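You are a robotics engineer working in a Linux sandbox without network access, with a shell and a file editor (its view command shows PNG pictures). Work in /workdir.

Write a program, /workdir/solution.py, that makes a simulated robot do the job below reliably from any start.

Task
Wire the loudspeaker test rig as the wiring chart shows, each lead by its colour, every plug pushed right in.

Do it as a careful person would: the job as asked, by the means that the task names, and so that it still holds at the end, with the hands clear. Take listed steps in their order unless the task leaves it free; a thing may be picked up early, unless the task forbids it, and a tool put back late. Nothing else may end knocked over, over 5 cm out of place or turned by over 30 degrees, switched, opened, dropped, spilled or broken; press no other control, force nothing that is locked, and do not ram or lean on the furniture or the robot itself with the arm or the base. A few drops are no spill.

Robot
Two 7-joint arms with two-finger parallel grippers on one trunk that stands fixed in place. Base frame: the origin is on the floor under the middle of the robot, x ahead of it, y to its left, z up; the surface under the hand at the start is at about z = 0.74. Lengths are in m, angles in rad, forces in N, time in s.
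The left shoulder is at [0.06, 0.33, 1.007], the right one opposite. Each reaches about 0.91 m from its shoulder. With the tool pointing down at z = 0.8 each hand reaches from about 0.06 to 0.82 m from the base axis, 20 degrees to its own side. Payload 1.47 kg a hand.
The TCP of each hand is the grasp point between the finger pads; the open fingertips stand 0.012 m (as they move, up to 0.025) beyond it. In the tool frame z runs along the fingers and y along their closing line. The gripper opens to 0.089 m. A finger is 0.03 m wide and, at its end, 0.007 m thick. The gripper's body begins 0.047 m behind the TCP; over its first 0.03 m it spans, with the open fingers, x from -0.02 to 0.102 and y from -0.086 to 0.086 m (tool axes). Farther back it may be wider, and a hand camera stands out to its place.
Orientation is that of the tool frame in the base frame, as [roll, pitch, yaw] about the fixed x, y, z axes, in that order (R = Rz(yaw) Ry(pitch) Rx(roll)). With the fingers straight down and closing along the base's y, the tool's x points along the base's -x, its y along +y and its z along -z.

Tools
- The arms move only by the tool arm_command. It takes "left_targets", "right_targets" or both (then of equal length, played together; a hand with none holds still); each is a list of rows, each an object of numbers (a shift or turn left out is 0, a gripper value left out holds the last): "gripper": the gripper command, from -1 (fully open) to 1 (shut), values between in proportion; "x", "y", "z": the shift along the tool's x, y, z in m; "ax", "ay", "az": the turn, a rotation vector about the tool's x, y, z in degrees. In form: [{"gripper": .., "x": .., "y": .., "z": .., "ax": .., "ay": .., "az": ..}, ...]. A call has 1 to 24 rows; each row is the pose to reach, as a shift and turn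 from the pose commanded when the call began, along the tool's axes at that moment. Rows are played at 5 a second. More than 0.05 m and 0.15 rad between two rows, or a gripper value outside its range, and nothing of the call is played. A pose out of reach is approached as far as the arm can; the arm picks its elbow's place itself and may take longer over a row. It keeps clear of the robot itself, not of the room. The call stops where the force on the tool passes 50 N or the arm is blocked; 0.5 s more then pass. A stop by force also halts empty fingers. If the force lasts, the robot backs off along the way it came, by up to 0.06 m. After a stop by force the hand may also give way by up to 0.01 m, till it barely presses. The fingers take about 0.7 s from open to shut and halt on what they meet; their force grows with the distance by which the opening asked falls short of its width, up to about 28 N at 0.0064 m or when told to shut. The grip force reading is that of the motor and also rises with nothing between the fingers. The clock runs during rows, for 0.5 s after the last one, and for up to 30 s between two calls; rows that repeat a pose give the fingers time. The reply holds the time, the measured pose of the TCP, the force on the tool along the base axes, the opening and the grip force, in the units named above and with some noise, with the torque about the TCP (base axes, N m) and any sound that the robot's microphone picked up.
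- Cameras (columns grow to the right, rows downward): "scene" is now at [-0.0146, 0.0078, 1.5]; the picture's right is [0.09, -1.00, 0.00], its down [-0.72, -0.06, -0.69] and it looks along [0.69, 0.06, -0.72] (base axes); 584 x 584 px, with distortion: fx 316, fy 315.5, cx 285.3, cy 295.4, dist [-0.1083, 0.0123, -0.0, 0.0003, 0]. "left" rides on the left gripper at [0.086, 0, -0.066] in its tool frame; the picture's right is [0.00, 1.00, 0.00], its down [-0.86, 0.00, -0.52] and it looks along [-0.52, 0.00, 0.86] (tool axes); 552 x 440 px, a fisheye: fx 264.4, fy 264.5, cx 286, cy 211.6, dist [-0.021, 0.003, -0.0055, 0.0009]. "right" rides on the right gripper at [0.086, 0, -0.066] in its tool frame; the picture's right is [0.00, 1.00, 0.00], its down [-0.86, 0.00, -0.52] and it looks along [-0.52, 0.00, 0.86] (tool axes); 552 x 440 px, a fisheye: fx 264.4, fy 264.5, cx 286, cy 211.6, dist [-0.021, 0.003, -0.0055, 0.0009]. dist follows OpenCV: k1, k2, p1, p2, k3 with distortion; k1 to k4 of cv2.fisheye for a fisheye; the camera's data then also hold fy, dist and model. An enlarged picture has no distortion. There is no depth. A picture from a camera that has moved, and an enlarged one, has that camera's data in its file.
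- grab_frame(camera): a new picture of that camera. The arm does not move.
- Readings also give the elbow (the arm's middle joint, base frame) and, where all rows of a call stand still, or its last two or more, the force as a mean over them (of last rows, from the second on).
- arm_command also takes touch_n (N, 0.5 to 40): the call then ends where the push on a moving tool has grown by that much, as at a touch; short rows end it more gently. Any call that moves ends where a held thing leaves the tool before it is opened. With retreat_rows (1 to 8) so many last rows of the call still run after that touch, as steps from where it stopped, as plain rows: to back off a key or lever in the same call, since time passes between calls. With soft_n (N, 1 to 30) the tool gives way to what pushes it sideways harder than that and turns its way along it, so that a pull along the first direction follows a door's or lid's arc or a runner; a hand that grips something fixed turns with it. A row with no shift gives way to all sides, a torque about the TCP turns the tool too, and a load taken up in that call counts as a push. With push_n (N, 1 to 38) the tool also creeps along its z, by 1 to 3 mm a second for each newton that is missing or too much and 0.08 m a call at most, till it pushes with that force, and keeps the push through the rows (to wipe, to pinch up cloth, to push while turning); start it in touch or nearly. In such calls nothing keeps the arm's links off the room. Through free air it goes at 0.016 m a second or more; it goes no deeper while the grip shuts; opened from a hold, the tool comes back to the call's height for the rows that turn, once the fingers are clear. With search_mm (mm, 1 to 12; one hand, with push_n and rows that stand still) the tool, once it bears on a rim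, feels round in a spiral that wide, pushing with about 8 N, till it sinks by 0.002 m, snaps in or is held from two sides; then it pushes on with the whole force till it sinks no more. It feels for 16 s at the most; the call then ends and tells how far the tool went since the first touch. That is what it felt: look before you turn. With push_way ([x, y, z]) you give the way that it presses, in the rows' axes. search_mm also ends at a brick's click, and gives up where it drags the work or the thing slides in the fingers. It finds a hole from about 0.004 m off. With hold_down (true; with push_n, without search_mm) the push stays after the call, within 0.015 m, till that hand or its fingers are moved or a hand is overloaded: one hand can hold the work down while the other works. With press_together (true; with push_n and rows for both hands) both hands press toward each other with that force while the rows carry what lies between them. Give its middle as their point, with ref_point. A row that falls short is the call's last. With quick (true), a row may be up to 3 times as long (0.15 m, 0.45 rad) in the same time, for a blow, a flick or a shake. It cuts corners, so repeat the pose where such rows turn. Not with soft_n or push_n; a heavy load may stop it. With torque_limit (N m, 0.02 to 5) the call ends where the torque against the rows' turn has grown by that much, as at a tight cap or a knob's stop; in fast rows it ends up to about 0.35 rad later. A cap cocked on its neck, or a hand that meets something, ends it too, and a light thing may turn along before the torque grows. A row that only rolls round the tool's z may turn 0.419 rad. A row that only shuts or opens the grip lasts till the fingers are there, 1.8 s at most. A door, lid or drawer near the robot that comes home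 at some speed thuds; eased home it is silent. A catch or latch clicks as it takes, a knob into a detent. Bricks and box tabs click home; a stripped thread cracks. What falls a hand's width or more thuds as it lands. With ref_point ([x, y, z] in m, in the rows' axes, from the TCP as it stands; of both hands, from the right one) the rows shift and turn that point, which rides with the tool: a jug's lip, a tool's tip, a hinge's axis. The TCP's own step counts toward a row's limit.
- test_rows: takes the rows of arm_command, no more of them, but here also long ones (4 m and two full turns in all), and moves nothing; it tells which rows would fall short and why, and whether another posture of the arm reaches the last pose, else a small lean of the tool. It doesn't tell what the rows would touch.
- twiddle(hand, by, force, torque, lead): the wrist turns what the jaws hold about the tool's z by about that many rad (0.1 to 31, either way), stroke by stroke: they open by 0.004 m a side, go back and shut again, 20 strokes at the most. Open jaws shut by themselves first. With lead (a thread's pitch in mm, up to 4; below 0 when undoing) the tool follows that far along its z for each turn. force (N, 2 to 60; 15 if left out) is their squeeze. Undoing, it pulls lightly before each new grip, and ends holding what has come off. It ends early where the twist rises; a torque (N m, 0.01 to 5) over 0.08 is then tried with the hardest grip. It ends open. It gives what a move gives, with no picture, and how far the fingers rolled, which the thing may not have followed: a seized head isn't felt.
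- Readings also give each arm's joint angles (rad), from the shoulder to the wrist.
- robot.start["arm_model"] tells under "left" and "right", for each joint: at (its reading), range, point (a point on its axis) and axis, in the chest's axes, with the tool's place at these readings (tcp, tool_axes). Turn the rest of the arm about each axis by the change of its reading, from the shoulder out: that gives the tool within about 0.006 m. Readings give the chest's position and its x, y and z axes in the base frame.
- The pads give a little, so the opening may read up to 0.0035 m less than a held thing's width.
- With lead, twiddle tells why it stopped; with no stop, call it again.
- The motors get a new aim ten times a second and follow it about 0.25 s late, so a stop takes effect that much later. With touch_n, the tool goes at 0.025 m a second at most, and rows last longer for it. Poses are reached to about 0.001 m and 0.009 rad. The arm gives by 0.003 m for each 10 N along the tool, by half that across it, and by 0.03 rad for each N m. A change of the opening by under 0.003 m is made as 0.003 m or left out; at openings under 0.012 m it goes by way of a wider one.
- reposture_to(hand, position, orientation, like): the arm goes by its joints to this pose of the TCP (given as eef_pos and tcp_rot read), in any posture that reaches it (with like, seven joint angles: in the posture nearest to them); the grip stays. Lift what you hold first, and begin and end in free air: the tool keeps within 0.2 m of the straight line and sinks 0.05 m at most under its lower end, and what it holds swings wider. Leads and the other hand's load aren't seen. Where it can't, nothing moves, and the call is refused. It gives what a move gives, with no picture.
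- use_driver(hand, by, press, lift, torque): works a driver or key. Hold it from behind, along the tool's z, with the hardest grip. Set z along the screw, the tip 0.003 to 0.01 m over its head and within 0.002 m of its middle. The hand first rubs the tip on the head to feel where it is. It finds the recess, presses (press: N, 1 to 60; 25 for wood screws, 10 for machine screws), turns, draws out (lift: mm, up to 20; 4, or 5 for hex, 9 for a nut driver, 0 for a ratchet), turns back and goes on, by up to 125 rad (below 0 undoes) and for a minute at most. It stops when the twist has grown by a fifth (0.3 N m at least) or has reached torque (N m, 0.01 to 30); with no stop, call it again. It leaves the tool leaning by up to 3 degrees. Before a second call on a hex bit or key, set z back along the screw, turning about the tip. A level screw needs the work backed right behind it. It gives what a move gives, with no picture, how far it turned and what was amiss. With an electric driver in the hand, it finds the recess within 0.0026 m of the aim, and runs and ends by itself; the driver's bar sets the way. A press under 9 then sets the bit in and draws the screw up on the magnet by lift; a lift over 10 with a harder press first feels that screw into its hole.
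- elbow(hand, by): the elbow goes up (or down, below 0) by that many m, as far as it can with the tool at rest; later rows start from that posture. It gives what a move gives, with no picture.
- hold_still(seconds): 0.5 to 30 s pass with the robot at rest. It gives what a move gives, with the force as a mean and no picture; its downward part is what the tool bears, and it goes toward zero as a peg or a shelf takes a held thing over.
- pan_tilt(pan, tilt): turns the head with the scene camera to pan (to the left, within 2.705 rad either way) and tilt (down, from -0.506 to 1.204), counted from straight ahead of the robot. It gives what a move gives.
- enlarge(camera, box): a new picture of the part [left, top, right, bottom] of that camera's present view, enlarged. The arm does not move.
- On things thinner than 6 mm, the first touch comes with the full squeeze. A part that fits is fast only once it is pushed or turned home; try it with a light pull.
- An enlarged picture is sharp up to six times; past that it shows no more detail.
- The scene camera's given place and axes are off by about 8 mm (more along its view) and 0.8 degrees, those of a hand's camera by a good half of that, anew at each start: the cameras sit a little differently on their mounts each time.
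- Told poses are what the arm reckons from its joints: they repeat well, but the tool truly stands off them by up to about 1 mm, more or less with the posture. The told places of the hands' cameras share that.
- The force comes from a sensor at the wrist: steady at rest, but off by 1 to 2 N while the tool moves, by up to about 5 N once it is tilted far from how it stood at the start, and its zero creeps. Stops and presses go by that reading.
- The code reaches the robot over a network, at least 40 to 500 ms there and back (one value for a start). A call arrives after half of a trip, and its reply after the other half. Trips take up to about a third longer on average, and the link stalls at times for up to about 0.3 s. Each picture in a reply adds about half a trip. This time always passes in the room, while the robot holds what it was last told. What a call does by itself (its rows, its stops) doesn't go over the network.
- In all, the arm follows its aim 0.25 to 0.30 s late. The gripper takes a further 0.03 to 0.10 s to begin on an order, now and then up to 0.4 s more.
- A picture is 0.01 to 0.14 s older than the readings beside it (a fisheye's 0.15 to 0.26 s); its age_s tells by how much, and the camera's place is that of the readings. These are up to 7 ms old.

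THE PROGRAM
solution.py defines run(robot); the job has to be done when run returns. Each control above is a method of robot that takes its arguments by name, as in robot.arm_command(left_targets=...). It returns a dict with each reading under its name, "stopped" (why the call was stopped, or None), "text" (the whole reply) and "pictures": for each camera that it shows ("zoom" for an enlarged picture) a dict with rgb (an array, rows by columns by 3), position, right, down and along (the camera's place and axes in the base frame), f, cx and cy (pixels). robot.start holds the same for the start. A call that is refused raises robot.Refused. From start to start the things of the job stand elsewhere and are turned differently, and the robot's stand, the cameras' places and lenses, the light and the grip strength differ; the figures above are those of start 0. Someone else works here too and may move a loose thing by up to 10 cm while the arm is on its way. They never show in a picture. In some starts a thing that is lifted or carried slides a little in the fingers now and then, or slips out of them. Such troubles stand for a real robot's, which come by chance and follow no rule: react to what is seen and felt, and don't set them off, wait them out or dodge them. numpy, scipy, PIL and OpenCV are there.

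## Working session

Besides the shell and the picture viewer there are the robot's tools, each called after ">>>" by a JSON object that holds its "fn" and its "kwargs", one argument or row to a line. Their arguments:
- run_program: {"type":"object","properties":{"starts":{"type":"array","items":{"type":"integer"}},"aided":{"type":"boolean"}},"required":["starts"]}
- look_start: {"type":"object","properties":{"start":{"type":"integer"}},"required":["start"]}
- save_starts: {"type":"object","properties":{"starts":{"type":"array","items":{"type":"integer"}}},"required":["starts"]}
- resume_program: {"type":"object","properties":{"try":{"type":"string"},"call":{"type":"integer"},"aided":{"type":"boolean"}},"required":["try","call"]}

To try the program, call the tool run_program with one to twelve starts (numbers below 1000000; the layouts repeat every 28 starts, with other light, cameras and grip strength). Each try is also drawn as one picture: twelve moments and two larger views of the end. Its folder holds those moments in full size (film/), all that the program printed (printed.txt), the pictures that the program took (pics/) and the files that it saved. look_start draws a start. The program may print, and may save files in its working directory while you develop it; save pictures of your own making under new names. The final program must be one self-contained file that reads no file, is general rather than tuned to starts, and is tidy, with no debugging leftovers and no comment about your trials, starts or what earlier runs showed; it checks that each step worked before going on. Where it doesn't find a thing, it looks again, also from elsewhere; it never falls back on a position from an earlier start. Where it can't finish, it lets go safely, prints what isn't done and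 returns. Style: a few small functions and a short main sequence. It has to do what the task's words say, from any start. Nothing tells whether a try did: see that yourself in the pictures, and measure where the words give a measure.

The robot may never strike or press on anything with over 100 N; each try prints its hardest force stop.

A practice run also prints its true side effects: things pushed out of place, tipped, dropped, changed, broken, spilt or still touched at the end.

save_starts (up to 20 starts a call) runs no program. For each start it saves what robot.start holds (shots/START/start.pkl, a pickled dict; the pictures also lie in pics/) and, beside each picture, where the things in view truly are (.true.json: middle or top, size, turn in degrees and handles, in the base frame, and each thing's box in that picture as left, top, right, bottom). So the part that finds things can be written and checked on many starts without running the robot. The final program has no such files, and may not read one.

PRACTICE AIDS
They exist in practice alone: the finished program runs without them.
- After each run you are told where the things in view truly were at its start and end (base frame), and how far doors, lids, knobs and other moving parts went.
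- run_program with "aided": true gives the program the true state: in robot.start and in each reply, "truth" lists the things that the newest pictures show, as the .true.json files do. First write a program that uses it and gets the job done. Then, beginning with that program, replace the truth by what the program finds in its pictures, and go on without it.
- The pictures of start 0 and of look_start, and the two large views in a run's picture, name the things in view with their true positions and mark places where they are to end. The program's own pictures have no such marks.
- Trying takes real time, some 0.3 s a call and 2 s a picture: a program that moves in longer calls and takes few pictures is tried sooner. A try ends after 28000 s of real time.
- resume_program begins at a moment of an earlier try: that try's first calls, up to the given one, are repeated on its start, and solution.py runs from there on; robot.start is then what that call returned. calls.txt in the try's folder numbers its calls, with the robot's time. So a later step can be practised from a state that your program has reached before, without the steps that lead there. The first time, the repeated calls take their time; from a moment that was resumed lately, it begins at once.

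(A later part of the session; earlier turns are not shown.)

```bash
cd /workdir/dev; cat src/00_head* src/10_geometry* src/20_arm*
```

```text
"""Wire the loudspeaker test rig as its chart shows.

The rig is found in the first pictures, a hand's camera is calibrated on its
sockets and the chart is read.  Then, lead by lead, each plug is found, taken
by its barrel, stood upright over its socket, aimed by sight and pushed home.
"""
from collections import namedtuple
from contextlib import suppress
from itertools import product

import cv2
import numpy as np
from scipy.ndimage import map_coordinates
from scipy.optimize import least_squares
from scipy.spatial.transform import Rotation

UP, NEVER = np.array([0.0, 0.0, 1.0]), np.inf

# The rig, in its own frame: u along the row of sockets from the first one,
# v toward the chart, w up from the lids.
SOCKET_U = np.array([0, 34, 99, 133, 167, 232, 266, 300, 334, 399, 433, 467]) / 1000
LIDS = [(-0.027, 0.061, (45, 80, 135)), (0.072, 0.194, (185, 180, 160)),
        (0.205, 0.361, (45, 45, 50)), (0.372, 0.494, (115, 130, 140))]
LID_FRONT, LID_BACK, RIG_HEIGHT = -0.041, 0.058, 0.046
TABLE_Z, WALL_V = 0.74, 0.50
CHART_AXES = np.array([[1, 0, 0], [0, 0.5, 0.866], [0, -0.866, 0.5]]).T
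CHART_FOOT, CHART_SIZE = np.array([0.01, 0.30, -RIG_HEIGHT]), (0.42, 0.30)

# The plugs: metal pin, coloured barrel, black strain relief.
BARREL = 0.028
STIFF_END, LEASH = 0.09, 0.32  # a lead drags like a stiff end with a string on it
ARCH = 0.21  # a lead's second plug is stood upright so far from its first, so that the cord arches clear of the sockets
Kind = namedtuple('Kind', 'rgb radius pin pin_radius')
Plug = namedtuple('Plug', 'front axis')  # the middle of the barrel's front, and the way the pin points
KINDS = {'green': Kind((30, 130, 60), 0.006, 0.014, 0.00175),
         'white': Kind((220, 220, 220), 0.006, 0.014, 0.00175),
         'yellow': Kind((210, 165, 25), 0.006, 0.014, 0.00175),
         'purple': Kind((115, 50, 160), 0.006, 0.014, 0.00175),
         'red': Kind((185, 35, 35), 0.007, 0.030, 0.0032),
         'blue': Kind((30, 80, 185), 0.007, 0.030, 0.0032)}

# The hand, in the tool frame.
CAMERA_AT = np.array([0.086, 0.0, -0.066])
CAMERA_AXES = np.array([[0, 1, 0], [-0.8563, 0, -0.5165], [-0.5165, 0, 0.8563]]).T
FINGER_END, FINGER_HALF, FULL_GAP, CLEAR_GAP = 0.0245, 0.015, 0.089, 0.021
LEAN = np.radians(13)  # of the fingers over a plug's cord, so that the hand clears the lids with the plug upright
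HAND_BALLS = np.array(
    [(0, side * y, z, r) for side in (-1, 1) for y, z, r in
     [(0.012, 0, 0.008), (0.018, -0.025, 0.015), (0.05, -0.05, 0.017), (0.022, -0.09, 0.037), (0.015, -0.125, 0.037)]]
    + [(0, 0, -0.18, 0.045), (0, 0, -0.25, 0.05), (0.086, 0, -0.066, 0.022)])


class Trouble(Exception):
    """A step did not work."""


class Hemmed(Trouble):
    """A plug cannot be taken properly where it lies."""
# ---------------------------------------------------------------- geometry

def unit(v):
    return v / np.maximum(np.linalg.norm(v, axis=-1, keepdims=True), 1e-12)


def level(heading):
    """The level unit vector at this heading."""
    return np.stack([np.cos(heading), np.sin(heading), np.zeros_like(heading)], -1)


def heading_of(v):
    return np.arctan2(v[..., 1], v[..., 0])


def wrap(angle):
    return (angle + np.pi) % (2 * np.pi) - np.pi


def tool_axes(pose):
    """A pose is x, y, z, the heading of the camera's side, the fingers' tilt that way, and their roll to the left."""
    out, tilt, roll = level(pose[..., 3]), pose[..., 4:5], pose[..., 5:]
    up = np.cos(roll) * UP - np.sin(roll) * np.cross(UP, out)
    x = np.cos(tilt) * out + np.sin(tilt) * up
    z = np.sin(tilt) * out - np.cos(tilt) * up
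    return np.stack([x, np.cross(z, x), z], -1)


def pose_with(point, at, heading, tilt, roll=0.0):
    """The pose that brings a point of the tool frame to a place."""
    pose = np.concatenate([at, np.stack(np.broadcast_arrays(heading, tilt, roll), -1)], -1)
    pose[..., :3] -= tool_axes(pose) @ point
    return pose


def shifted(pose, by):
    return pose + np.r_[by, 0, 0, 0]


def between(start, end, step, swing):
    """Poses on the straight way from `start` to `end`, no more than `step` metres and `swing` radians apart."""
    change = end - start
    size = max(np.linalg.norm(change[..., :3], axis=-1).max() / step,
               np.linalg.norm(change[..., 3:], axis=-1).max() / swing)
    return [start + t * change for t in np.linspace(0, 1, int(size) + 2)[1:]]


def turn(vector):
    return Rotation.from_rotvec(vector).as_matrix()


def turn_of(matrix):
    return Rotation.from_matrix(matrix).as_rotvec()


def climb(score, start, spread, rounds=7, count=160):
    """Maximise `score`, which rates many rows of parameters at once."""
    random = np.random.default_rng(0)
    mean, cover = np.array(start, float), np.diag(np.square(spread))
    for _ in range(rounds):
        tries = random.multivariate_normal(mean, cover, count, method='cholesky')
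        tries[0] = mean
        best = tries[np.argsort(-score(tries))[:count // 8]]
        mean, cover = best.mean(0), 0.8 * np.cov(best.T) + 0.2 * cover
    return mean, score(mean[None])[0]


def project(picture, points):
    """The pixels at which a picture shows these points."""
    d = points - picture['position']
    x, y, z = d @ picture['right'], d @ picture['down'], d @ picture['along']
    k, r = picture.get('dist'), np.hypot(x, y) + 1e-12
    if picture.get('model') == 'fisheye':
        t = np.arctan2(r, z)
        bent = t * np.polyval([k[3], k[2], k[1], k[0], 1], t * t)
    else:
        bent = r / np.maximum(z, 1e-6)
        if k is not None:
            bent = bent * np.polyval([k[4], k[1], k[0], 1], bent * bent)
    return np.stack([picture['cx'] + picture['f'] * bent * x / r,
                     picture['cy'] + picture.get('fy', picture['f']) * bent * y / r], -1)


def within(picture, points, border=0):
    pixels, size = project(picture, points), np.array(picture['rgb'].shape[1::-1])
    return np.all((pixels > border) & (pixels < size - 1 - border), -1)


def sample(image, pixels):
    """Values of an image at a two-dimensional array of pixels; zero outside it."""
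    return cv2.remap(image, np.clip(pixels, -9, 9999).astype(np.float32), None, cv2.INTER_LINEAR)


def plane(origin, across, along, first, second):
    """A grid of points: `first` steps along `across` by column, `second` along `along` by row."""
    return origin + first[None, :, None] * across + second[:, None, None] * along


def remount(picture, error):
    """The picture with its camera shifted and turned by `error`, in the camera's axes."""
    axes = np.column_stack([picture['right'], picture['down'], picture['along']])
    right, down, along = (axes @ turn(error[3:])).T
    return dict(picture, position=picture['position'] + axes @ error[:3], right=right, down=down, along=along)
# ---------------------------------------------------------------- arms

class Chain:
    """An arm's kinematics, for many postures at once."""

    def __init__(self, start, side):
        model, chest = start['arm_model'][side], np.array(start['chest axes'])
        self.zero, self.limits = np.array(model['at']), np.array(model['range']).T
        self.points = np.array(model['point']) @ chest + start['chest position']
        self.axes = unit(np.array(model['axis']) @ chest)
        self.tcp = np.array(model['tcp']) @ chest + start['chest position']
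        self.tool = (np.array(model['tool_axes']) @ chest).T
        self.cross = np.array([np.cross(np.eye(3), axis) for axis in self.axes])

    def forward(self, q):
        """The tool's place and axes, and each joint's point and axis."""
        angle = (q - self.zero)[..., None, None]
        turns = np.eye(3) + np.sin(angle) * self.cross + (1 - np.cos(angle)) * (self.cross @ self.cross)
        axes, shift, points, joints = np.eye(3), np.zeros((len(q), 3)), [], []
        for i in range(7):
            points.append(axes @ self.points[i] + shift)
            axes = axes @ turns[:, i]
            joints.append(axes @ self.axes[i])
            shift = points[i] - axes @ self.points[i]
        return axes @ self.tcp + shift, axes @ self.tool, np.stack(points, 1), np.stack(joints, 1)

    def follow(self, q, poses, steps=3):
        """The postures at which the least joint motion from `q` reaches these poses, and by how much they miss."""
        wanted = tool_axes(poses)
        for step in range(steps + 1):
            tcp, tool, points, joints = self.forward(q)
            miss = np.hstack([poses[:, :3] - tcp, 0.3 * turn_of(wanted @ tool.swapaxes(1, 2))])
            if step < steps:
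                rates = np.concatenate([np.cross(joints, tcp[:, None] - points), 0.3 * joints], 2)
                square = rates.swapaxes(1, 2) @ rates + 3e-4 * np.eye(6)
                change = (rates @ np.linalg.solve(square, miss[..., None]))[..., 0]
                change *= np.minimum(1, 0.4 / (np.abs(change).max(1, keepdims=True) + 1e-9))
                q = np.clip(q + change, *self.limits)
        return q, np.linalg.norm(miss, axis=1)

    def reach(self, poses, swings=0):
        """Postures for these poses, with the elbow swung to the side by so much, and by how much they miss."""
        hand, bearings = self.axes[0, 2].round(), heading_of(poses[:, :3] - self.points[0])
        q = np.tile([0, 0, 0, 1.9, 0, 1.2, 0], (len(poses), 1))
        q[:, 0], q[:, 2], q[:, 6] = hand * bearings + swings, -swings, wrap(hand * (bearings - poses[:, 3]))
        return self.follow(q, poses, 16)

    def postures(self, pose):
        """Postures for a pose, with the elbow swung to several sides."""
        q, miss = self.reach(np.tile(pose, (9, 1)), np.linspace(-1.2, 1.2, 9))
        return q[miss < 0.001]

    def balls(self, q):
        """Centres and radii of balls that cover the arm and the hand, without the fingertips."""
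        tcp, tool, points, joints = self.forward(q)
        elbow, wrist = points[:, 3], points[:, 5]
        bend = wrist + joints[:, 4] * np.sum((elbow - wrist) * joints[:, 4], 1, keepdims=True)
        links = [elbow + 0.065 * joints[:, 3], elbow - 0.065 * joints[:, 3], bend, (bend + wrist) / 2, wrist]
        hand = tcp[:, None] + HAND_BALLS[:, :3] @ tool.swapaxes(1, 2)
        return np.concatenate([np.stack(links, 1), hand], 1), np.r_[0.055, 0.055, 0.055, 0.06, 0.06, HAND_BALLS[:, 3]]


class Arm:
    """One arm with its hand and camera."""

    def __init__(self, robot, side):
        self.robot, self.side = robot, side
        self.chain = Chain(robot.start, side)
        self.reading = robot.start
        self.lens = robot.start['pictures'][side]
        self.mount_error, self.cast = np.zeros(6), np.ones(3)

    def read(self, name):
        return np.array(self.reading[f'{self.side}_{name}'])

    @property
    def axes(self):
        return Rotation.from_euler('xyz', self.read('tcp_rot')).as_matrix()

    @property
    def pose(self):
        x, y, z = self.axes.T
        return np.r_[self.read('eef_pos'), heading_of(np.cross(UP, y)), np.arctan2(x[2], -z[2]), -np.arcsin(y[2])]

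    def at(self, point):
        """Where a point of the tool frame is."""
        return self.read('eef_pos') + self.axes @ point

    def ask(self, control, **arguments):
        try:
            return getattr(self.robot, control)(**arguments)
        except self.robot.Refused as refusal:
            raise Trouble(str(refusal))

    def play(self, poses, gap=None, **options):
        """Run through these poses, one a row; tells whether the hand was stopped."""
        poses, tool = np.array(poses), self.axes
        steps = np.hstack([(poses[:, :3] - self.pose[:3]) @ tool, np.degrees(turn_of(tool.T @ tool_axes(poses)))])
        rows = [dict(zip(('x', 'y', 'z', 'ax', 'ay', 'az'), step)) for step in steps.tolist()]
        if gap is not None:
            rows[0]['gripper'] = float(1 - 2 * gap / FULL_GAP)
        self.reading = self.ask('arm_command', **{f'{self.side}_targets': rows}, **options)
        return bool(self.reading['stopped'])

    def move(self, *way, gap=None, step=0.04):
        """Go straight from pose to pose and come to rest."""
        way = joined(self.pose, way)
        poses = [pose for leg in zip(way, way[1:]) for pose in between(*leg, step, 0.13)] + [way[-1]]
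        for part in np.array_split(poses, (len(poses) + 21) // 22):
            q = self.read('joint angles')[None]  # DEV
            for pose in part: q = self.chain.follow(q, pose[None])[0]  # DEV
            stopped = self.play(part, gap)
            log('   move', self.side, len(part), 'off', ((self.pose - part[-1])[:3] * 1000).round(1), 'q', self.read('joint angles').round(2), 'elbow', self.read('elbow').round(2), 'unforeseen', np.abs(q[0] - self.read('joint angles')).max().round(2), 'near', NOW['near'](self))  # DEV
            if stopped or np.linalg.norm(self.pose[:3] - part[-1, :3]) > 0.015:
                raise Trouble(f'the {self.side} arm did not get there')
            gap = None

    def shift(self, by, **options):
        self.move(shifted(self.pose, by), **options)

    def feel(self, by, force, step=0.003):
        """Go by this much or until the hand is pushed back with `force`; tells whether it was."""
        step = max(step, np.linalg.norm(by) / 23)
        return self.play(between(self.pose, shifted(self.pose, by), step, 1), touch_n=force)

    def nudge(self, by):
        """Ask for a small shift, whatever the hand is pressed against; tells whether the hand was stopped."""
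        return self.play([shifted(self.pose, by)] * 2)

    def grip(self, gap):
        self.play([self.pose], gap)

    def swing(self, pose, posture):
        """Go by the joints to a pose, in the given posture."""
        self.reading = self.ask('reposture_to', hand=self.side, position=pose[:3].tolist(), like=posture.tolist(),
                                orientation=Rotation.from_matrix(tool_axes(pose)).as_euler('xyz').tolist())
        log('   swing', self.side, 'off', (self.pose - pose)[:3] * 1000, 'q', self.read('joint angles').round(2), 'dq', (self.read('joint angles') - posture).round(2), 'elbow', self.read('elbow').round(2))  # DEV
        if self.reading['stopped']:
            raise Trouble(f'the {self.side} arm was stopped')

    def camera(self):
        """The hand's camera as the robot would tell it."""
        right, down, along = (self.axes @ CAMERA_AXES).T
        return dict(self.lens, position=self.at(CAMERA_AT), right=right, down=down, along=along)

    def snap(self, points, margin=12):
        """An enlarged picture of these points, as it comes."""
        pixels = project(remount(self.camera(), self.mount_error), np.asarray(points))
        size = np.array(self.lens['rgb'].shape[1::-1])
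        half = np.clip(np.ptp(pixels, axis=0).max() / 2 + margin, 46, 200)
        middle = np.clip((pixels.min(0) + pixels.max(0)) / 2, half, size - half)
        box = np.r_[middle - half, middle + half].round().astype(int)
        return self.ask('enlarge', camera=self.side, box=box.tolist())['pictures']['zoom']

    def look(self, points, margin=12):
        """An enlarged picture of these points, with the camera's true place and its colour cast."""
        return dict(remount(self.snap(points, margin), self.mount_error), cast=self.cast)


def joined(start, way):
    """The way from `start` on, with headings that turn the short way round."""
    way = np.vstack([start, way])
    way[:, 3] = np.unwrap(way[:, 3])
    return way
```

```bash
cd /workdir/dev; cat src/30_rig* src/40_survey* src/50_plugs*
```

```text
# ---------------------------------------------------------------- the rig and the room round it

class Rig:
    """The row of boxes with its sockets, and the room that is left round it."""

    def __init__(self, origin, heading):
        self.put(origin, heading)
        self.chart = CHART_FOOT - [0.05, 0, 0], CHART_SIZE[0] + 0.15
        self.filled, self.mistaken, self.home_u = {}, [], 0.22

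    def put(self, origin, heading):
        self.origin, self.heading, self.axes = np.array(origin), heading, turn(heading * UP)
        self.sockets = self.at(SOCKET_U[:, None] * [1, 0, 0])

    def at(self, local):
        return self.origin + np.asarray(local) @ self.axes.T

    def local(self, points):
        return (points - self.origin) @ self.axes

    def pose(self, u, v, w, heading=0.0, tilt=0.0):
        """A pose in the rig's frame; at heading 0 the camera is on the side away from the chart."""
        return np.r_[self.at([u, v, w]), self.heading - np.pi / 2 + heading, tilt, 0]

    @property
    def home(self):
        return self.pose(self.home_u, 0.12, 0.23)

    def distance(self, points):
        """How far these points are from the table, the wall and all that stands there."""
        def from_box(p, low, high):
            return np.linalg.norm(np.maximum(np.maximum(low - p, p - high), 0), axis=-1)
        p, (foot, width) = self.local(points), self.chart
        gaps = [p[..., 2] + RIG_HEIGHT, WALL_V - p[..., 1],
                from_box(p, [LIDS[0][0], LID_FRONT, -1], [LIDS[-1][1], LID_BACK, 0]),
                from_box(p, [LIDS[-1][1] + 0.035, -0.1, -1], [2, 1, 0]),
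                from_box((p - foot) @ CHART_AXES, [0, 0, -0.15], [width, CHART_SIZE[1], 0])]
        gaps += [from_box(p, [SOCKET_U[i], 0, 0], [SOCKET_U[i], 0, 0.04]) - 0.007 for i in self.filled]
        return np.min(gaps, 0)


def nearness(arm, rig, q, miss=0):
    """How near postures come to things, the joints' ends and the end of reach: 1 is too near."""
    centres, radii = arm.chain.balls(q)
    play = np.minimum(q - arm.chain.limits[0], arm.chain.limits[1] - q)
    return np.column_stack([np.exp((radii - rig.distance(centres)) / (0.2 * radii)), np.exp(-(play - 0.01) / 0.1),
                            np.exp((0.55 - q[:, 3]) / 0.2), np.zeros(len(q)) + miss / 0.002])


def plan(arm, rig, ways, costs, reluctance, leeway):
    """The best of these ways, which begin at one pose: its number and a posture to swing to first."""
    ways, now = np.array([joined(arm.pose, way) for way in ways]), arm.read('joint angles')
    q, worst, limit = now[None], 0, np.maximum(leeway, 1.1 * nearness(arm, rig, now[None]))
    for pose in between(ways[0, 0], ways[0, 1], 0.06, 0.3):
        q, miss = arm.chain.follow(q, pose[None])
        worst = np.maximum(worst, nearness(arm, rig, q, miss))
    postures = arm.chain.postures(ways[0, 1]) if reluctance < NEVER else np.zeros((0, 7))
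    worst = np.vstack([worst] + [nearness(arm, rig, np.linspace(now, end, 13)[1:]).max(0) for end in postures])
    effort = np.r_[0, reluctance + 0.1 * np.abs(postures - now).max(1, initial=0)]
    starts = np.vstack([q, postures])
    start, way = np.nonzero(np.tile(np.all(worst < limit, 1, keepdims=True), len(ways)))
    q, worst = starts[start], worst[start]
    for leg in range(1, ways.shape[1] - 1):
        for poses in between(ways[:, leg], ways[:, leg + 1], 0.06, 0.3):
            if len(q):
                q, miss = arm.chain.follow(q, poses[way])
                worst = np.maximum(worst, nearness(arm, rig, q, miss))
                start, way, q, worst = (x[np.all(worst < limit, 1)] for x in (start, way, q, worst))
    if not len(q):
        raise Trouble(f'the {arm.side} arm has no clear way')
    cost = worst.sum(1) + effort[start] + (costs + np.zeros(len(ways)))[way]
    best = cost.argmin()
    log('  plan', cost[best].round(2), way[best], 'of', len(ways), 'swing' * bool(start[best]), {k: v for k, v in enumerate(worst[best].round(1).tolist()) if v > 0.1})  # DEV
    NOW['cost'] = cost[best], worst[best]  # DEV
    return way[best], starts[start[best]] if start[best] else None


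def set_out(arm, rig, ways, costs=0, reluctance=0.15, leeway=1.0):
    """Go to where the ways begin, in a posture that suits the best of them; gives its number."""
    best, posture = plan(arm, rig, ways, costs, reluctance, leeway)
    if posture is not None:
        arm.swing(ways[best][0], posture)
        best, _ = plan(arm, rig, ways, costs, NEVER, 1.2 * leeway)
    if np.abs(wrap(arm.pose - ways[best][0])).max() > 0.01:
        arm.move(ways[best][0])
    return best


def park(arm, rig):
    """Take the hand up and out to its own side."""
    shoulder, pose = arm.chain.points[0], arm.pose
    above, ways = np.r_[pose[:2], max(pose[2], 1.08), pose[3:]], []
    for bearing in np.sign(shoulder[1]) * np.arange(0.6, -0.7, -0.2):
        turned = bearing - heading_of(pose[:3] - shoulder)
        ways.append([above, np.r_[shoulder + 0.38 * level(bearing) + 0.12 * UP, pose[3] + turned, 0, 0]])
    arm.move(*ways[set_out(arm, rig, ways, np.arange(len(ways)), NEVER)])


def go_home(arm, rig):
    """Bring the open hand to its place over the leads, where the upper arm leans out a little."""
    while np.linalg.norm(rig.home[:2] - arm.chain.points[0, :2]) < 0.54:
        rig.home_u += 0.01
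    inward = (rig.home - arm.pose)[:3] * [1, 1, 0]
    rise = rig.home[2] + 0.06 * (rig.local(arm.pose[:3])[1] > 0.25) - arm.pose[2]
    for leeway in 1, 2, np.inf:
        with suppress(Trouble):
            if rise > 0.01:
                ways = [[arm.pose, shifted(arm.pose, rise * UP + share * inward)] for share in (0, 0.25, 0.5, 1)]
                arm.move(ways[set_out(arm, rig, ways, np.arange(4), NEVER, leeway)][1])
                rise = 0
            set_out(arm, rig, [[rig.home]], leeway=leeway)
            if arm.read('finger_gap') < 0.08:
                arm.grip(FULL_GAP)
            return
    raise Trouble(f'the {arm.side} arm has no clear way back')
# ---------------------------------------------------------------- finding the rig and reading the chart

def match_lids(pictures, step=0.005):
    """The score and the rig of the best fit of the four lids to the pictures as seen from above."""
    u, v = np.meshgrid(np.arange(-0.045, 0.51, step), np.arange(-0.06, 0.08, step))
    pattern = np.full(u.shape + (3,), 135, np.float32)
    for first, last, rgb in LIDS:
        pattern[(u > first) & (u < last) & (v > LID_FRONT) & (v < LID_BACK)] = rgb
    vivid = np.float32(2 * np.eye(3) - 0.5)
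    middle, span = np.array([0.55, 0, TABLE_Z + RIG_HEIGHT]), np.arange(-0.65, 0.65, step)
    best = -1, None
    for heading in np.radians(np.arange(-90, 90, 2.0)):
        axes = turn(heading * UP)
        grid = plane(middle, axes[:, 0], axes[:, 1], span, span)
        scores = [cv2.matchTemplate(sample(p['rgb'], project(p, grid)) @ vivid, pattern @ vivid, cv2.TM_CCOEFF_NORMED)
                  for p in pictures]
        score = np.sum(np.clip(scores, 0, 1) ** 2, 0)
        if score.max() > best[0]:
            corner = grid[np.unravel_index(score.argmax(), score.shape)]
            best = score.max(), Rig(corner - axes @ [u[0, 0], v[0, 0], 0], heading)
    return best


def find_rig(robot):
    """Where the rig roughly is; the head looks round if the first pictures do not show it."""
    pictures = list(robot.start['pictures'].values())
    for pan in (0.0, -0.5, 0.5, None):
        score, rig = match_lids(pictures)
        if score > 0.55:
            return rig
        if pan is not None:
            robot.pan_tilt(pan=pan, tilt=0.85)
            pictures = pictures[:3] + [robot.grab_frame(camera='scene')['pictures']['scene']]
    raise Trouble('the rig was not found')


def ringness(picture, grid, radius):
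    """For each point of a grid, how much the picture round it consists of rings, from 0 to 1."""
    grey = cv2.GaussianBlur(sample(picture['rgb'], project(picture, grid)).mean(2, dtype=np.float32), (0, 0), 0.7)
    n = round(radius / np.linalg.norm(grid[0, 1] - grid[0, 0]))
    band = np.ceil(np.hypot(*np.mgrid[-n:n + 1, -n:n + 1])).clip(1)

    def mean(image, mask):
        return cv2.filter2D(image, -1, np.float32(mask / mask.sum()))
    middle = mean(grey, band <= n)
    rings = sum((band == k).sum() * (mean(grey, band == k) - middle) ** 2 for k in range(1, n + 1))
    whole = cv2.erode(np.uint8(within(picture, grid)), np.uint8(band <= n), borderValue=0)
    return whole * rings / (band <= n).sum() / (mean(grey * grey, band <= n) - middle ** 2 + 20)


def find_socket(picture, guess, reach, radius=0.0085, step=0.0003):
    """The middle of the socket near `guess`, at its height, or None."""
    span = np.arange(-1, 1, step / (reach + radius)) * (reach + radius)
    score = ringness(picture, plane(guess, *np.eye(3)[:2], span, span), radius)
    row, column = np.unravel_index(score.argmax(), score.shape)
    near = score[row - 1:row + 2, column - 1:column + 2]
    NOW['ring'] = score.max()  # DEV
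    if score.max() < 0.55 or near.min() <= 0:
        return None
    fine = [(a - c) / (2 * (a - 2 * b + c)) for a, b, c in (near[1], near[:, 1])]
    return guess + np.r_[span[[column, row]] + step * np.array(fine), 0]


def find_row(pictures, rig, step=0.001):
    """Shift and turn the rig so that its sockets fall on rings."""
    u, v = np.arange(-0.06, 0.53, step), np.arange(-0.06, 0.06, step)
    score = np.max([ringness(p, plane(rig.origin, *rig.axes.T[:2], u, v), 0.0085) for p in pictures], 0)
    score = cv2.dilate(score, np.ones((3, 3)))
    across, share = np.arange(-0.044, 0.045, 0.002), SOCKET_U / SOCKET_U[-1]
    ends = np.array(list(product(np.arange(-0.03, 0.031, 0.002), np.arange(-0.018, 0.019, 0.006), across, across)))
    start, stretch, first, last = ends.T[..., None]
    columns, rows = SOCKET_U + start + stretch * (share - 0.5), first + (last - first) * share
    total = score[np.rint((rows - v[0]) / step).astype(int), np.rint((columns - u[0]) / step).astype(int)].mean(1)
    start, _, first, last = ends[total.argmax()]
    log('row', total.max(), ends[total.argmax()])  # DEV
    if total.max() < 0.4:
        raise Trouble('the sockets were not found')
    rig.put(rig.at([start, first, 0]), rig.heading + (last - first) / SOCKET_U[-1])


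def adjust(arm, rig, pictures, reach):
    """Fit the camera's mount and the sockets to the rings in the pictures; gives the misses in metres."""
    seen = []
    for picture in pictures:
        true = remount(picture, arm.mount_error)
        found = {i: find_socket(true, rig.sockets[i], reach) for i in np.flatnonzero(within(true, rig.sockets))}
        found = {i: place for i, place in found.items() if place is not None}
        if found:
            places = np.array(list(found.values()))
            scale = ((places - true['position']) @ true['along'])[:, None] / true['f']
            seen.append((picture, list(found), project(true, places), scale))
    if not seen:
        raise Trouble('the sockets were not found')

    def misses(x):
        rig.put(x[6:9], x[9])
        return np.concatenate([(project(remount(picture, x[:6]), rig.sockets[which]) - pixels) * scale
                               for picture, which, pixels, scale in seen]).ravel()
    fit = least_squares(lambda x: np.r_[misses(x) / 0.0003, x[:3] / 0.006, x[3:6] / 0.008,
                                        (x[8] - TABLE_Z - RIG_HEIGHT) / 0.004],
                        np.r_[arm.mount_error, rig.origin, rig.heading], loss='soft_l1', x_scale=0.001)
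    arm.mount_error = fit.x[:6]
    log('adjust', [len(s[1]) for s in seen], (fit.x[:6] * 1000).round(1), fit.x[6:10], np.percentile(np.abs(misses(fit.x)), [50, 90, 100]) * 1000)  # DEV
    return np.abs(misses(fit.x))


def calibrate(arm, rig):
    """Find the sockets and the true mount of the hand's camera, from several sides."""
    pictures = [arm.snap(rig.sockets[part], 40) for part in (slice(0, 4), slice(4, 8), slice(8, 12))]
    find_row([remount(p, arm.mount_error) for p in pictures], rig)
    adjust(arm, rig, pictures, 0.012)
    for u, v, w, heading, tilt in [(0.10, 0.0, 0.09, -1.2, 0), (0.15, 0.05, 0.07, 0, 1.2),
                                   (0.32, 0.05, 0.07, 0, 1.2), (0.36, 0.0, 0.09, 1.2, 0)]:
        changes = np.array(list(product([0, -0.4, 0.4, -0.8, 0.8], [1, 0.7, 0.3], [0, -0.08, 0.08])))
        ways = [[rig.home, rig.pose(u + du, v, w, heading + turned, tilt * share)] for turned, share, du in changes]
        arm.move(ways[set_out(arm, rig, ways, np.abs(changes - [0, 1, 0]) @ [2, 4, 4])][1])
        nearest = np.argsort(np.linalg.norm(rig.sockets - arm.at([0, 0, 0.05]), axis=1))[:4]
        pictures.append(arm.snap(rig.sockets[nearest], 25))
        adjust(arm, rig, pictures, 0.012)
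        arm.move(rig.home)
    misses = adjust(arm, rig, pictures, 0.003)
    dump('calib', pictures=pictures, error=arm.mount_error, origin=rig.origin, heading=rig.heading, sockets=rig.sockets)  # DEV
    if np.sum(misses < 0.001) < 30:
        raise Trouble("the hand's camera could not be calibrated")
    table = plane(rig.at([0.1, 0.08, -RIG_HEIGHT]), *rig.axes.T[:2], *np.tile(np.arange(0, 0.2, 0.004), (2, 1)))
    picture = arm.look(table.reshape(-1, 3))
    grey = np.median(sample(picture['rgb'], project(picture, table)), (0, 1))
    arm.cast = grey / grey.mean()


def chart_dots(picture, rig, step=0.001):
    """The colours and the places of the chart's twelve dots."""
    axes, u, up = rig.axes @ CHART_AXES, np.arange(-0.1, 0.56, step), np.arange(0.13, 0.25, step)
    grid = plane(rig.at(CHART_FOOT), axes[:, 0], axes[:, 1], u, up)
    discs = cv2.dilate(ringness(picture, grid, 0.014), np.ones((3, 3)))
    share = SOCKET_U / SOCKET_U[-1]
    heights = np.arange(0.14, 0.24, 0.002)
    rows = np.array([(start, width, height - rise, height + rise) for start, width, height, rise in product(
        np.arange(-0.09, 0.14, 0.002), np.arange(0.34, 0.41, 0.003), heights, np.arange(-0.008, 0.009, 0.004))])
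    columns = np.rint((rows[:, :1] + rows[:, 1:2] * share - u[0]) / step).astype(int)
    lines = np.rint((rows[:, 2:3] + (rows[:, 3:] - rows[:, 2:3]) * share - up[0]) / step).astype(int)
    best = discs[lines, columns].mean(1).argmax()
    flat = cv2.GaussianBlur(sample(picture['rgb'], project(picture, grid)), (0, 0), 2)
    log('chart', discs[lines[best], columns[best]].round(2), rows[best])  # DEV
    return flat[lines[best], columns[best]] / picture['cast'], grid[lines[best], columns[best]]


def read_chart(arm, rig):
    """Which two sockets each colour joins; also notes where the chart stands."""
    for u, tilt in (0.22, -0.8), (0.14, -0.6), (0.30, -0.6), (0.22, -0.3):
        way = [rig.home, rig.pose(u, 0.12, 0.23, 0, tilt)]
        set_out(arm, rig, [way])
        arm.move(way[1])
        picture = arm.look(rig.at([[-0.06, 0.39, 0.11], [0.54, 0.39, 0.11]]), 0)
        dump('chart', pictures=[picture], origin=rig.origin, heading=rig.heading)  # DEV
        arm.move(rig.home)
        colours, places = chart_dots(picture, rig)
        wanted = chroma(np.array([kind.rgb for kind in KINDS.values()]))
        nearest = np.linalg.norm(chroma(colours)[:, None] - 0.85 * wanted, axis=2).argmin(1)
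        wiring = {colour: np.flatnonzero(nearest == k).tolist() for k, colour in enumerate(KINDS)}
        if all(len(sockets) == 2 for sockets in wiring.values()):
            rig.chart = np.r_[rig.local(places[[0, -1]])[:, 0].mean() - 0.225, CHART_FOOT[1:]], 0.45
            return wiring
    raise Trouble('the chart could not be read')
# ---------------------------------------------------------------- seeing plugs

def chroma(rgb):
    """Colours without their brightness."""
    return (rgb + 6) / (rgb + 6).sum(-1, keepdims=True) - 1 / 3


def features(picture, colour):
    """For each pixel: how much it has this plug colour, and the logarithms of its red, green and blue."""
    rgb = cv2.GaussianBlur(picture['rgb'].astype(np.float32), (0, 0), 1.0) / np.float32(picture['cast'])
    found, wanted = chroma(rgb), chroma(np.float32(KINDS[colour].rgb))
    if colour == 'white':
        size = 2 * min(round(0.017 * picture['f'] / (picture['position'][2] - TABLE_Z)), 100) + 1
        ground = cv2.medianBlur(np.uint8(rgb.max(2).clip(0, 255)), size)
        tint = np.clip(np.log((rgb.mean(2) + 8) / (ground + 8.0)) / 0.25, -0.3, 1)
        tint *= np.clip(2 - np.linalg.norm(found, axis=2) / 0.04, 0, 1)
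    else:
        along = found @ unit(wanted)
        aside = np.linalg.norm(found - along[..., None] * unit(wanted), axis=2)
        tint = np.clip(1.8 * (along - 1.3 * aside) / np.linalg.norm(wanted), 0, 1)
    return np.dstack([tint, np.log(rgb + 8)]).astype(np.float32)


def spot_plugs(pictures, colour, middle, axes, size):
    """How much a plug seems to lie at each of many places and headings round `middle`: scores, places, headings."""
    u, v = (np.arange(-n // 2 - 34, n // 2 + 34) / 1000 for n in np.rint(np.array(size) * 1000))
    grid, headings, total = plane(middle, *axes.T[:2], u, v), np.arange(0, 2 * np.pi, np.pi / 16), []
    for picture in pictures:
        view = cv2.GaussianBlur(sample(features(picture, colour), project(picture, grid)), (0, 0), 1.2)
        view[~within(picture, grid, 3)] = np.nan
        tint, light, scores = view[..., 0], view[..., 1:].max(2), []
        for c, s in zip(np.cos(headings), np.sin(headings)):
            def at(image, *places):
                steps = [(round(34 + a * s + b * c), round(34 + a * c - b * s)) for a, b in places]
                return np.array([image[i:i + len(v) - 68:2, j:j + len(u) - 68:2] for i, j in steps])
            barrel = at(tint, *product((-8, 0, 8), (-3.5, 3.5)))
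            round_it = at(tint, (-6, 12), (6, 12), (-6, -12), (6, -12), (22, 5), (22, -5), (-21, 0))
            fill = np.clip((barrel.mean(0) + barrel.min(0)) / 2 - round_it, -0.5, 1).mean(0).clip(0)
            dark = at(light, (-21, 10), (-21, -10), (0, 0)).mean(0) - at(light, (-19, 0), (-21, 0)).mean(0)
            cord = np.fmax.reduce(at(tint, *product((-31,), (-6, -3, 0, 3, 6))), initial=0)
            scores.append(fill * np.clip(dark / 0.6, 0, 1) * np.clip(0.5 + cord, 0, 1))
        total.append(scores)
    total = np.array(total)
    total = np.nansum(total, 0) / np.isfinite(total).sum(0).clip(1)
    return total, grid[34:-34:2, 34:-34:2], headings + heading_of(axes[:, 0])


def peaks(scores, places, headings, least):
    """The separate best places of such a map, as scores and plugs."""
    best, found = scores.max(0), []
    while best.max() > least and len(found) < 6:
        where = np.unravel_index(best.argmax(), best.shape)
        axis = level(headings[scores[:, where[0], where[1]].argmax()])
        found.append((best.max(), Plug(places[where] + axis * BARREL / 2, axis)))
        best[np.linalg.norm(places - places[where], axis=2) < 0.025] = 0
    return found


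def outline(kind, fronts, axes, eye):
    """Points on the outlines of plugs as seen from `eye`, their outward normals, and which part each is of."""
    sight = unit(fronts - axes * BARREL / 2 - eye)
    away = np.sum(axes * sight, 1, keepdims=True)
    side, ahead = unit(np.cross(axes, sight)), unit(axes - away * sight)
    bulge, marks = np.sign(away) * unit(away * axes - sight), []

    def edge(part, radius, *distances):
        for distance, sign in product(distances, (-1, 1)):
            marks.append((fronts + distance * axes + sign * radius * side, sign * side, part))

    def rim(part, radius, distance, bend, facing, *shares):
        for share in np.r_[shares, np.negative(shares)]:
            rest = np.sqrt(1 - share ** 2)
            marks.append((fronts + distance * axes + radius * (share * side + bend * rest * bulge),
                          unit(bend * facing * share * np.abs(away) * side + facing * rest * ahead), part))
    edge('barrel', kind.radius, *np.linspace(-BARREL + 0.002, -0.002, 6))
    rim('front', kind.radius - 0.0005, -0.0002, 1, 1, 0.15, 0.45, 0.75)
    rim('barrel', kind.radius - 0.0005, 0.0004 - BARREL, -1, -1, 0.78, 0.88)
    rim('neck', np.where(away > 0, 0.00375, -kind.radius), -BARREL, 1, -1, 0.15, 0.45)
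    edge('relief', 0.0033, -BARREL - 0.0045)
    edge('relief', 0.0030, -BARREL - 0.0075)
    edge('pin', kind.pin_radius, *(kind.pin * np.array([0.55, 0.8])))
    rim('pin', kind.pin_radius / 2, kind.pin, 1, 1, 0.3)
    points, normals, parts = zip(*marks)
    return np.stack(points, 1), np.stack(normals, 1), np.array(parts)


def outline_steps(picture, image, kind, fronts, axes, blur):
    """By how much the image is higher inside these plugs' outlines than outside, and the part at each point."""
    points, normals, parts = outline(kind, fronts, axes, picture['position'])
    inside, outside = (sample(image, project(picture, points + sign * blur * normals)) for sign in (-1, 1))
    return (inside - outside) * within(picture, points)[..., None], parts


def lying_score(picture, image, kind, fronts, axes, blur):
    """How well the picture shows these plugs from the side, where their colour stands out."""
    step, parts = outline_steps(picture, image, kind, fronts, axes, blur)
    tint, light, any_edge = step[..., 0], step[..., 1:].mean(2), np.linalg.norm(step[..., 1:], axis=2)
    return np.select([parts == 'relief', parts == 'pin'], [np.tanh(-light / 0.5), np.tanh(any_edge / 0.5)],
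                     0.7 * np.tanh(1.2 * tint) + 0.3 * np.tanh(any_edge / 0.8)).mean(1)


def upright_score(picture, image, kind, fronts, axes, also):
    """How well the picture shows these plugs from behind: by the relief, the front's edge and one more part."""
    step, parts = outline_steps(picture, image[..., 1:], kind, fronts, axes, 0.00035)
    edge = np.linalg.norm(step, axis=2)
    edge /= edge + 0.25
    return (0.27 * np.tanh(step[:, parts == 'neck'].max(2)).mean(1) + 0.33 * edge[:, parts == 'front'].mean(1)
            + 0.12 * np.tanh(-step[:, parts == 'relief'].max(2) / 0.6).mean(1) + 0.28 * edge[:, parts == also].mean(1))


def fit_plug(pictures, colour, guess):
    """The plug that best fits the outlines in the pictures, and its score."""
    views = [(picture, features(picture, colour)) for picture in pictures]

    def plugs(x):
        axes = level(x[:, 3]) * np.cos(x[:, 4:]) - UP * np.sin(x[:, 4:])
        return x[:, :3] + axes * BARREL / 2, axes
    x = np.r_[guess.front - guess.axis * BARREL / 2, heading_of(guess.axis), np.arcsin(-guess.axis[2])]
    for blur, spread in (0.0025, 1.0), (0.0012, 0.4), (0.0005, 0.15):
        x, score = climb(lambda x: np.mean([lying_score(*view, KINDS[colour], *plugs(x), blur) for view in views], 0),
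                         x, spread * np.array([0.003, 0.003, 0.004, 0.15, 0.25]))
    front, axis = plugs(x[None])
    return score, Plug(front[0], axis[0])


def fit_held(arm, picture, colour, guess):
    """The score and the plug between the fingers, which may have slid along its axis or turned, in the tool frame."""
    image, axes, tcp = features(picture, colour), arm.axes, arm.pose[:3]

    def plugs(x):
        slide, aside, lean, skew = x[:, :1], x[:, 1:2], x[:, 2] + np.arcsin(guess.axis[2]), x[:, 3]
        axis = unit(np.column_stack([-np.cos(lean), skew, np.sin(lean)]))
        pivot = (guess.front + (slide - 0.02) * guess.axis) * [1, 0, 1] + aside * [0, 1, 0]
        return pivot + 0.02 * axis, axis

    def score(x):
        front, axis = plugs(x)
        seen = upright_score(picture, image, KINDS[colour], tcp + front @ axes.T, axis @ axes.T, 'pin')
        return seen - 0.02 * np.log1p(np.square(x / [0.003, 0.002, 0.06, 0.015])).sum(1)
    grid = np.array(list(product(np.arange(-0.01, 0.01, 0.0004), np.arange(-0.0028, 0.003, 0.0007),
                                 np.arange(-0.25, 0.25, 0.0125), (-0.045, 0, 0.045))))
    scores = np.concatenate([score(part) for part in np.array_split(grid, 4)])
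    x, best = climb(score, grid[scores.argmax()], [0.0003, 0.0004, 0.008, 0.01], 5)
    front, axis = plugs(x[None])
    return best, Plug(front[0], axis[0])


def standing(picture, colour, place):
    """By how much the plug in the socket at this place stands proud."""
    heights = np.arange(-0.003, KINDS[colour].pin, 0.0002)
    fronts, axes = place + heights[:, None] * UP, np.tile(-UP, (len(heights), 1))
    scores = upright_score(picture, features(picture, colour), KINDS[colour], fronts, axes, 'barrel')
    log('  standing', colour, round(heights[scores.argmax()] * 1000, 1), round(scores.max(), 2))  # DEV
    dump('seat', pictures=[picture], colour=colour, socket=place, height=heights[scores.argmax()])  # DEV
    return heights[scores.argmax()]
```

```bash
cd /workdir/dev; cat src/60_choose*
```

```text
# ---------------------------------------------------------------- choosing the next plug and its way

Job = namedtuple('Job', 'colour plug socket roll facing tow rise')
Way = namedtuple('Way', 'home aside above grasp lifted towed halfway summit gate seat away risen end')


def nominal_hold(kind):
    """How a plug is meant to lie in the tool frame."""
    axis, below = np.array([-np.cos(LEAN), 0, np.sin(LEAN)]), np.array([np.sin(LEAN), 0, np.cos(LEAN)])
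    return Plug([FINGER_HALF, 0, FINGER_END] + 0.033 * axis - (kind.radius - 0.0008) * below, axis)


def grasp_pose(kind, plug, roll):
    tilt = np.arcsin(-plug.axis[..., 2]) - LEAN
    return pose_with(nominal_hold(kind).front, plug.front, heading_of(-plug.axis), tilt, roll)


def seat_pose(hold, socket, heading):
    """The pose at which a plug held like this is upright and right in."""
    return pose_with(hold.front, socket, heading, np.arccos(hold.axis[2]))


def wiring_way(rig, job, heading, bend):
    """From home down to a plug, with it into its socket, and home again."""
    kind, home = KINDS[job.colour], rig.home + [0, 0, 0, job.facing, 0, 0]
    grasp = grasp_pose(kind, job.plug, job.roll)
    seat = seat_pose(nominal_hold(kind), rig.sockets[job.socket], home[3] + heading)
    back, above = -level(seat[3]), shifted(grasp, 0.07 * UP)
    side = level(grasp[3] + np.pi / 2)
    aside = shifted(above, 0.06 * side * np.sign(side @ (rig.home - grasp)[:3]) + 0.03 * UP)
    towed = shifted(above, job.tow)
    gate = shifted(seat, (kind.pin + 0.03) * UP + 0.035 * back)
    summit = shifted(gate, max(0, seat[2] + job.rise - gate[2]) * UP)
    halfway = np.r_[0.43 * (towed[:3] + summit[:3]) + 0.14 * rig.home[:3] - 0.008 * UP, seat[3] + bend, 0.3, 0]
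    away = shifted(seat, 0.045 * back + 0.03 * UP)
    risen = np.r_[away[:3] + 0.04 * back + 0.08 * UP, away[3], 0.6, 0]
    if job.facing:  # the hand has to cross the row of plugs
        gate, summit = (shifted(seat, height * UP + 0.01 * back) for height in (0.1, max(0.1, job.rise)))
        halfway[:3], risen[2] = summit[:3] + 0.02 * UP - 0.06 * back, rig.home[2]
    return Way(home, aside, above, grasp, above, towed, halfway, summit, gate, seat, away, risen, home)


def wiring_ways(rig, job):
    """The ways on which a job may be done, and what speaks against each."""
    choices = list(product(np.radians(np.arange(-45, 61, 15)), (-0.5, 0.3)))
    return [wiring_way(rig, job, *choice) for choice in choices], 0.3 * np.abs(choices)[:, 0]


def survey(arm, rig, u, tilt):
    """Pictures of the table and the boxes from a pose near home, to which the hand comes back."""
    if tilt:
        pose = rig.pose(u, 0.08, 0.23, 0, tilt)
        set_out(arm, rig, [[rig.home, pose]])
        arm.move(pose)
    front, back = (-0.16, 0.16) if tilt else (0.02, 0.33)
    pictures = [arm.look(rig.at([[u, front, -0.04], [u + 0.26, back, -0.04]]), 0) for u in (-0.09, 0.12, 0.33)]
    dump('survey', pictures=pictures, origin=rig.origin, heading=rig.heading)  # DEV
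    if tilt:
        arm.move(rig.home)
    return pictures


def loose_plugs(pictures, rig, colour, count, known=()):
    """Up to `count` plugs that lie behind the boxes, or else on them or before them."""
    found = list(known)
    for v, w, depth in (0.205, -0.038, 0.3), (0.008, 0.008, 0.1), (-0.095, -0.038, 0.1):
        if len(found) < count:
            for score, plug in peaks(*spot_plugs(pictures, colour, rig.at([0.245, v, w]), rig.axes, (0.68, depth)), 0.5):
                taken = [other.front for other in found] + [rig.sockets[i] for i in rig.filled]
                taken += [place for seen_as, place in rig.mistaken if seen_as == colour]
                if all(np.linalg.norm((plug.front - place)[:2]) > 0.014 for place in taken):
                    found.append(plug)
                    log('  found', colour, round(float(score), 2), (rig.local(plug.front) * 1000).round()[:2], round(np.degrees(heading_of(plug.axis) - rig.heading)))  # DEV
    return found[:count]


class Table:
    """A map of the leads that lie behind the boxes, with one cell to the millimetre."""
    CORNER, SIZE = np.array([-90, 50]), np.array([680, 300])

    def __init__(self, pictures, rig, plugs):
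        self.rig, self.plugs = rig, plugs
        spans = (np.arange(first, first + size) / 1000 for first, size in zip(self.CORNER, self.SIZE))
        grid = plane(rig.at([0, 0, 0.003 - RIG_HEIGHT]), *rig.axes.T[:2], *spans)
        self.leads, self.covered = {}, {}
        for colour, own in plugs.items():
            seen = np.uint8(np.max([sample(features(p, colour)[..., 0], project(p, grid)) for p in pictures], 0) > 0.4)
            for plug in own:
                self.draw(seen, plug, KINDS[colour].pin, -0.045, 1, 7)
            for other in plugs.keys() - {colour}:
                for plug in plugs[other]:
                    self.draw(seen, plug, KINDS[other].pin, 0, 0, 3)
            pieces = cv2.connectedComponents(seen)[1]
            ends = {self.read(pieces, plug.front - 0.014 * plug.axis) for plug in own}
            self.leads[colour], self.covered[colour] = np.isin(pieces, list(ends - {0})), len(ends) > 1
        self.room = {colour: self.room_round(colour) for colour in plugs}

    def cell(self, points):
        return np.clip(np.rint(self.rig.local(points)[..., :2] * 1000).astype(int) - self.CORNER, 0, self.SIZE - 1)

    def read(self, image, points):
        return image[tuple(self.cell(points).T[::-1])]

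    def draw(self, image, plug, first, last, value, width):
        cv2.line(image, *self.cell(plug.front + np.outer([first, last], plug.axis)).tolist(), value, width)

    def room_round(self, colour):
        """For each cell, how far the nearest other lead or the end of the free table is."""
        others = np.ones(self.SIZE[::-1])
        others[10:250, 15:610] = 0
        others += sum(lead for other, lead in self.leads.items() if other != colour)
        return cv2.distanceTransform(np.uint8(others == 0), cv2.DIST_L2, 3).clip(0, 100) / 1000


def trailed(hold, poses, places):
    """Where a lead's other plug is dragged to while the held one goes through these poses; for many ways at once."""
    for leg in zip(poses, poses[1:]):
        for pose in between(*leg, 0.03, 0.4):
            anchors = pose[:, :3] + tool_axes(pose) @ (hold.front - STIFF_END * hold.axis)
            leash = np.sqrt(np.clip(LEASH ** 2 - (anchors[:, 2:] - places[:, 2:]) ** 2, 0, None))
            reach = (places - anchors) * [1, 1, 0]
            places = places - unit(reach) * np.clip(np.linalg.norm(reach, axis=1, keepdims=True) - leash, 0, None)
    return places


def awkwardness(arm, rig, kind, plugs, roll=0.0):
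    """How hard it would be to take each of these plugs."""
    grasps = grasp_pose(kind, plugs, roll)
    near = [nearness(arm, rig, *arm.chain.reach(poses))[:, 5:].max(1) for poses in (grasps, shifted(grasps, 0.07 * UP))]
    return np.max(near, 0).clip(0, 5) + 80 * np.clip(-0.035 - rig.local(plugs.front)[:, 0], 0, None)


def best_roll(arm, rig, kind, plug, most):
    """The roll at which the hand best reaches a plug and keeps clear of things; a rolled hand takes it less deep."""
    rolls, plugs = np.linspace(-most, most, 9), Plug(*(np.tile(part, (9, 1)) for part in plug))
    return rolls[(awkwardness(arm, rig, kind, plugs, rolls) + 0.6 * np.abs(rolls) / most).argmin()]


def towings(arm, rig, job, other, table):
    """The job with the tows that best leave the lead's other plug where it can be taken, each with its cost."""
    kind, along, socket = KINDS[job.colour], unit(job.plug.axis * [1, 1, 0]), rig.sockets[job.socket]
    tows = np.array(list(product(np.arange(-0.08, 0.21, 0.04), (0, 0.04, 0.08, 0.14), (0, 0.08, 0.14, 0.2))))
    jobs = [job._replace(tow=tow) for tow in tows @ [along, rig.axes[:, 1], UP]]
    ways = Way(*np.array([joined(rig.home, wiring_way(rig, job, 0, 0))[1:] for job in jobs]).swapaxes(0, 1))
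    poses = [ways.lifted, ways.towed, ways.halfway, ways.gate, shifted(ways.seat, (kind.pin + 0.022) * UP)]
    places = trailed(nominal_hold(kind), poses, np.tile(other.front, (len(jobs), 1)))
    outward, moved = (places - socket) * [1, 1, 0], np.linalg.norm(places - other.front, axis=1, keepdims=True)
    slack = np.clip(0.25 - np.linalg.norm(outward, axis=1, keepdims=True), 0, None)
    outcomes = [places + slack * other.axis, places + 0.1 * moved * other.axis + 0.01 * unit(outward),
                places - 0.1 * moved * rig.axes[:, 1]]
    costs = 3 * np.linalg.norm(tows, axis=1) + 15 * slack[:, 0] + 3 * (outward @ other.axis < 0)
    costs += sum(awkwardness(arm, rig, kind, Plug(place, unit(outward))) for place in outcomes)
    costs += 80 * np.clip(0.025 - table.read(table.room[job.colour], places), 0, None)
    costs += 20 * (nearness(arm, rig, *arm.chain.reach(ways.towed))[:, 5:].max(1) > 1)
    NOW.setdefault('trail', {}).update({id(jobs[k].tow): (rig.local(places[k]) * 1000).round()[:2] for k in range(len(jobs))})  # DEV
    return [(costs[k], jobs[k]) for k in np.argsort(costs)[:3]]


def finger_room(table, colour, plugs):
    """How much room the fingers have beside each of these plugs."""
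    return np.min([table.read(table.room[colour], plugs.front + along * plugs.axis + aside * np.cross(UP, plugs.axis))
                   for along, aside in product((-0.008, -0.02, -0.032), (-0.013, 0.013))], 0)


def better_place(arm, rig, table, job):
    """The shift that would leave a job's plug where the fingers have room and the arm reaches it well."""
    steps = np.arange(-0.09, 0.091, 0.015)
    shifts = np.array(list(product(steps, steps, [0])))
    plugs, size = Plug(job.plug.front + shifts, np.tile(job.plug.axis, (len(shifts), 1))), np.linalg.norm(shifts, axis=1)
    costs = awkwardness(arm, rig, KINDS[job.colour], plugs) - 100 * finger_room(table, job.colour, plugs).clip(0, 0.018)
    return shifts[(costs + 10 * size + 9 * (size < 0.01)).argmin()]


def possible_jobs(arm, rig, table, colour, pair, failed):
    """The jobs that a lead offers, with their costs: half-done leads first, then those on top and in front."""
    plugs = sorted(table.plugs[colour], key=lambda plug: rig.local(plug.front)[0])
    sockets = [socket for socket in pair if socket not in rig.filled]
    rise = np.sqrt(max(0, ARCH ** 2 - np.ptp(SOCKET_U[pair]) ** 2))
    rolls = [best_roll(arm, rig, KINDS[colour], plug, 0.12) for plug in plugs]
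    facings = (0,) if rig.local(arm.chain.points[0])[1] > 0 else (0, np.pi)
    for (k, plug), (n, socket), facing in product(enumerate(plugs), enumerate(sockets), facings):
        job = Job(colour, plug, socket, rolls[k], facing, np.zeros(3), 0)
        cost = 10 * len(sockets) + 30 * np.mean([rig.local(p.front)[1] for p in plugs]) + 8 * table.covered[colour]
        cost += 500 * max(0, 0.007 - finger_room(table, colour, plug)) + 5 * abs(job.roll) + 0.5 * facing
        cost += sum(3 + 2 * (other.socket == socket) for other in failed if other.colour == colour)
        if len(plugs) < 2:
            for share in 1, 0.5, 0:
                yield (cost + 10 * (len(sockets) - 1) + 2 * (1 - share),
                       job._replace(tow=share * 0.1 * UP, rise=share * rise))
        else:  # a lead whose ends change sides loops down over the sockets beside it
            yield from ((cost + 4 * (k != n) + more, job) for more, job in towings(arm, rig, job, plugs[1 - k], table))


def look_round(arm, rig, empty):
    """The table with a loose plug for each empty socket, looked for from further places where one is missing."""
    plugs, views = {colour: [] for colour in empty}, []
    for u, tilt in (0, 0), (0.16, 0.4), (0.34, 0.4):
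        if any(len(found) < empty[colour] for colour, found in plugs.items()):
            views.append(survey(arm, rig, u, tilt))
            plugs = {colour: loose_plugs(views[-1], rig, colour, empty[colour], found)
                     for colour, found in plugs.items()}
    if not any(plugs.values()):
        rig.mistaken.clear()
        raise Trouble('no loose plug was found')
    return Table(views[0], rig, plugs)


def choose(arm, rig, jobs, costs):
    """The best job for which the arm has a way; the arm takes up a posture for it."""
    log('  jobs', [(round(float(c), 1), j.colour[0], round(rig.local(j.plug.front)[0] * 1000), j.socket, round(float(j.roll), 2), 'R' * bool(j.facing)) for c, j in zip(costs[:12], jobs)])  # DEV
    for leeway, first, facing in product((1, 1.5), range(0, len(jobs), 6), (0, np.pi)):
        options = [(job, way, cost + more) for job, cost in zip(jobs[first:first + 6], costs[first:])
                   if job.facing == facing for way, more in zip(*wiring_ways(rig, job))]
        with suppress(Trouble):
            if options:
                some, ways, totals = zip(*options)
                return some[set_out(arm, rig, ways, np.array(totals), leeway=leeway)]
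    raise Hemmed('no plug lay within reach')
```

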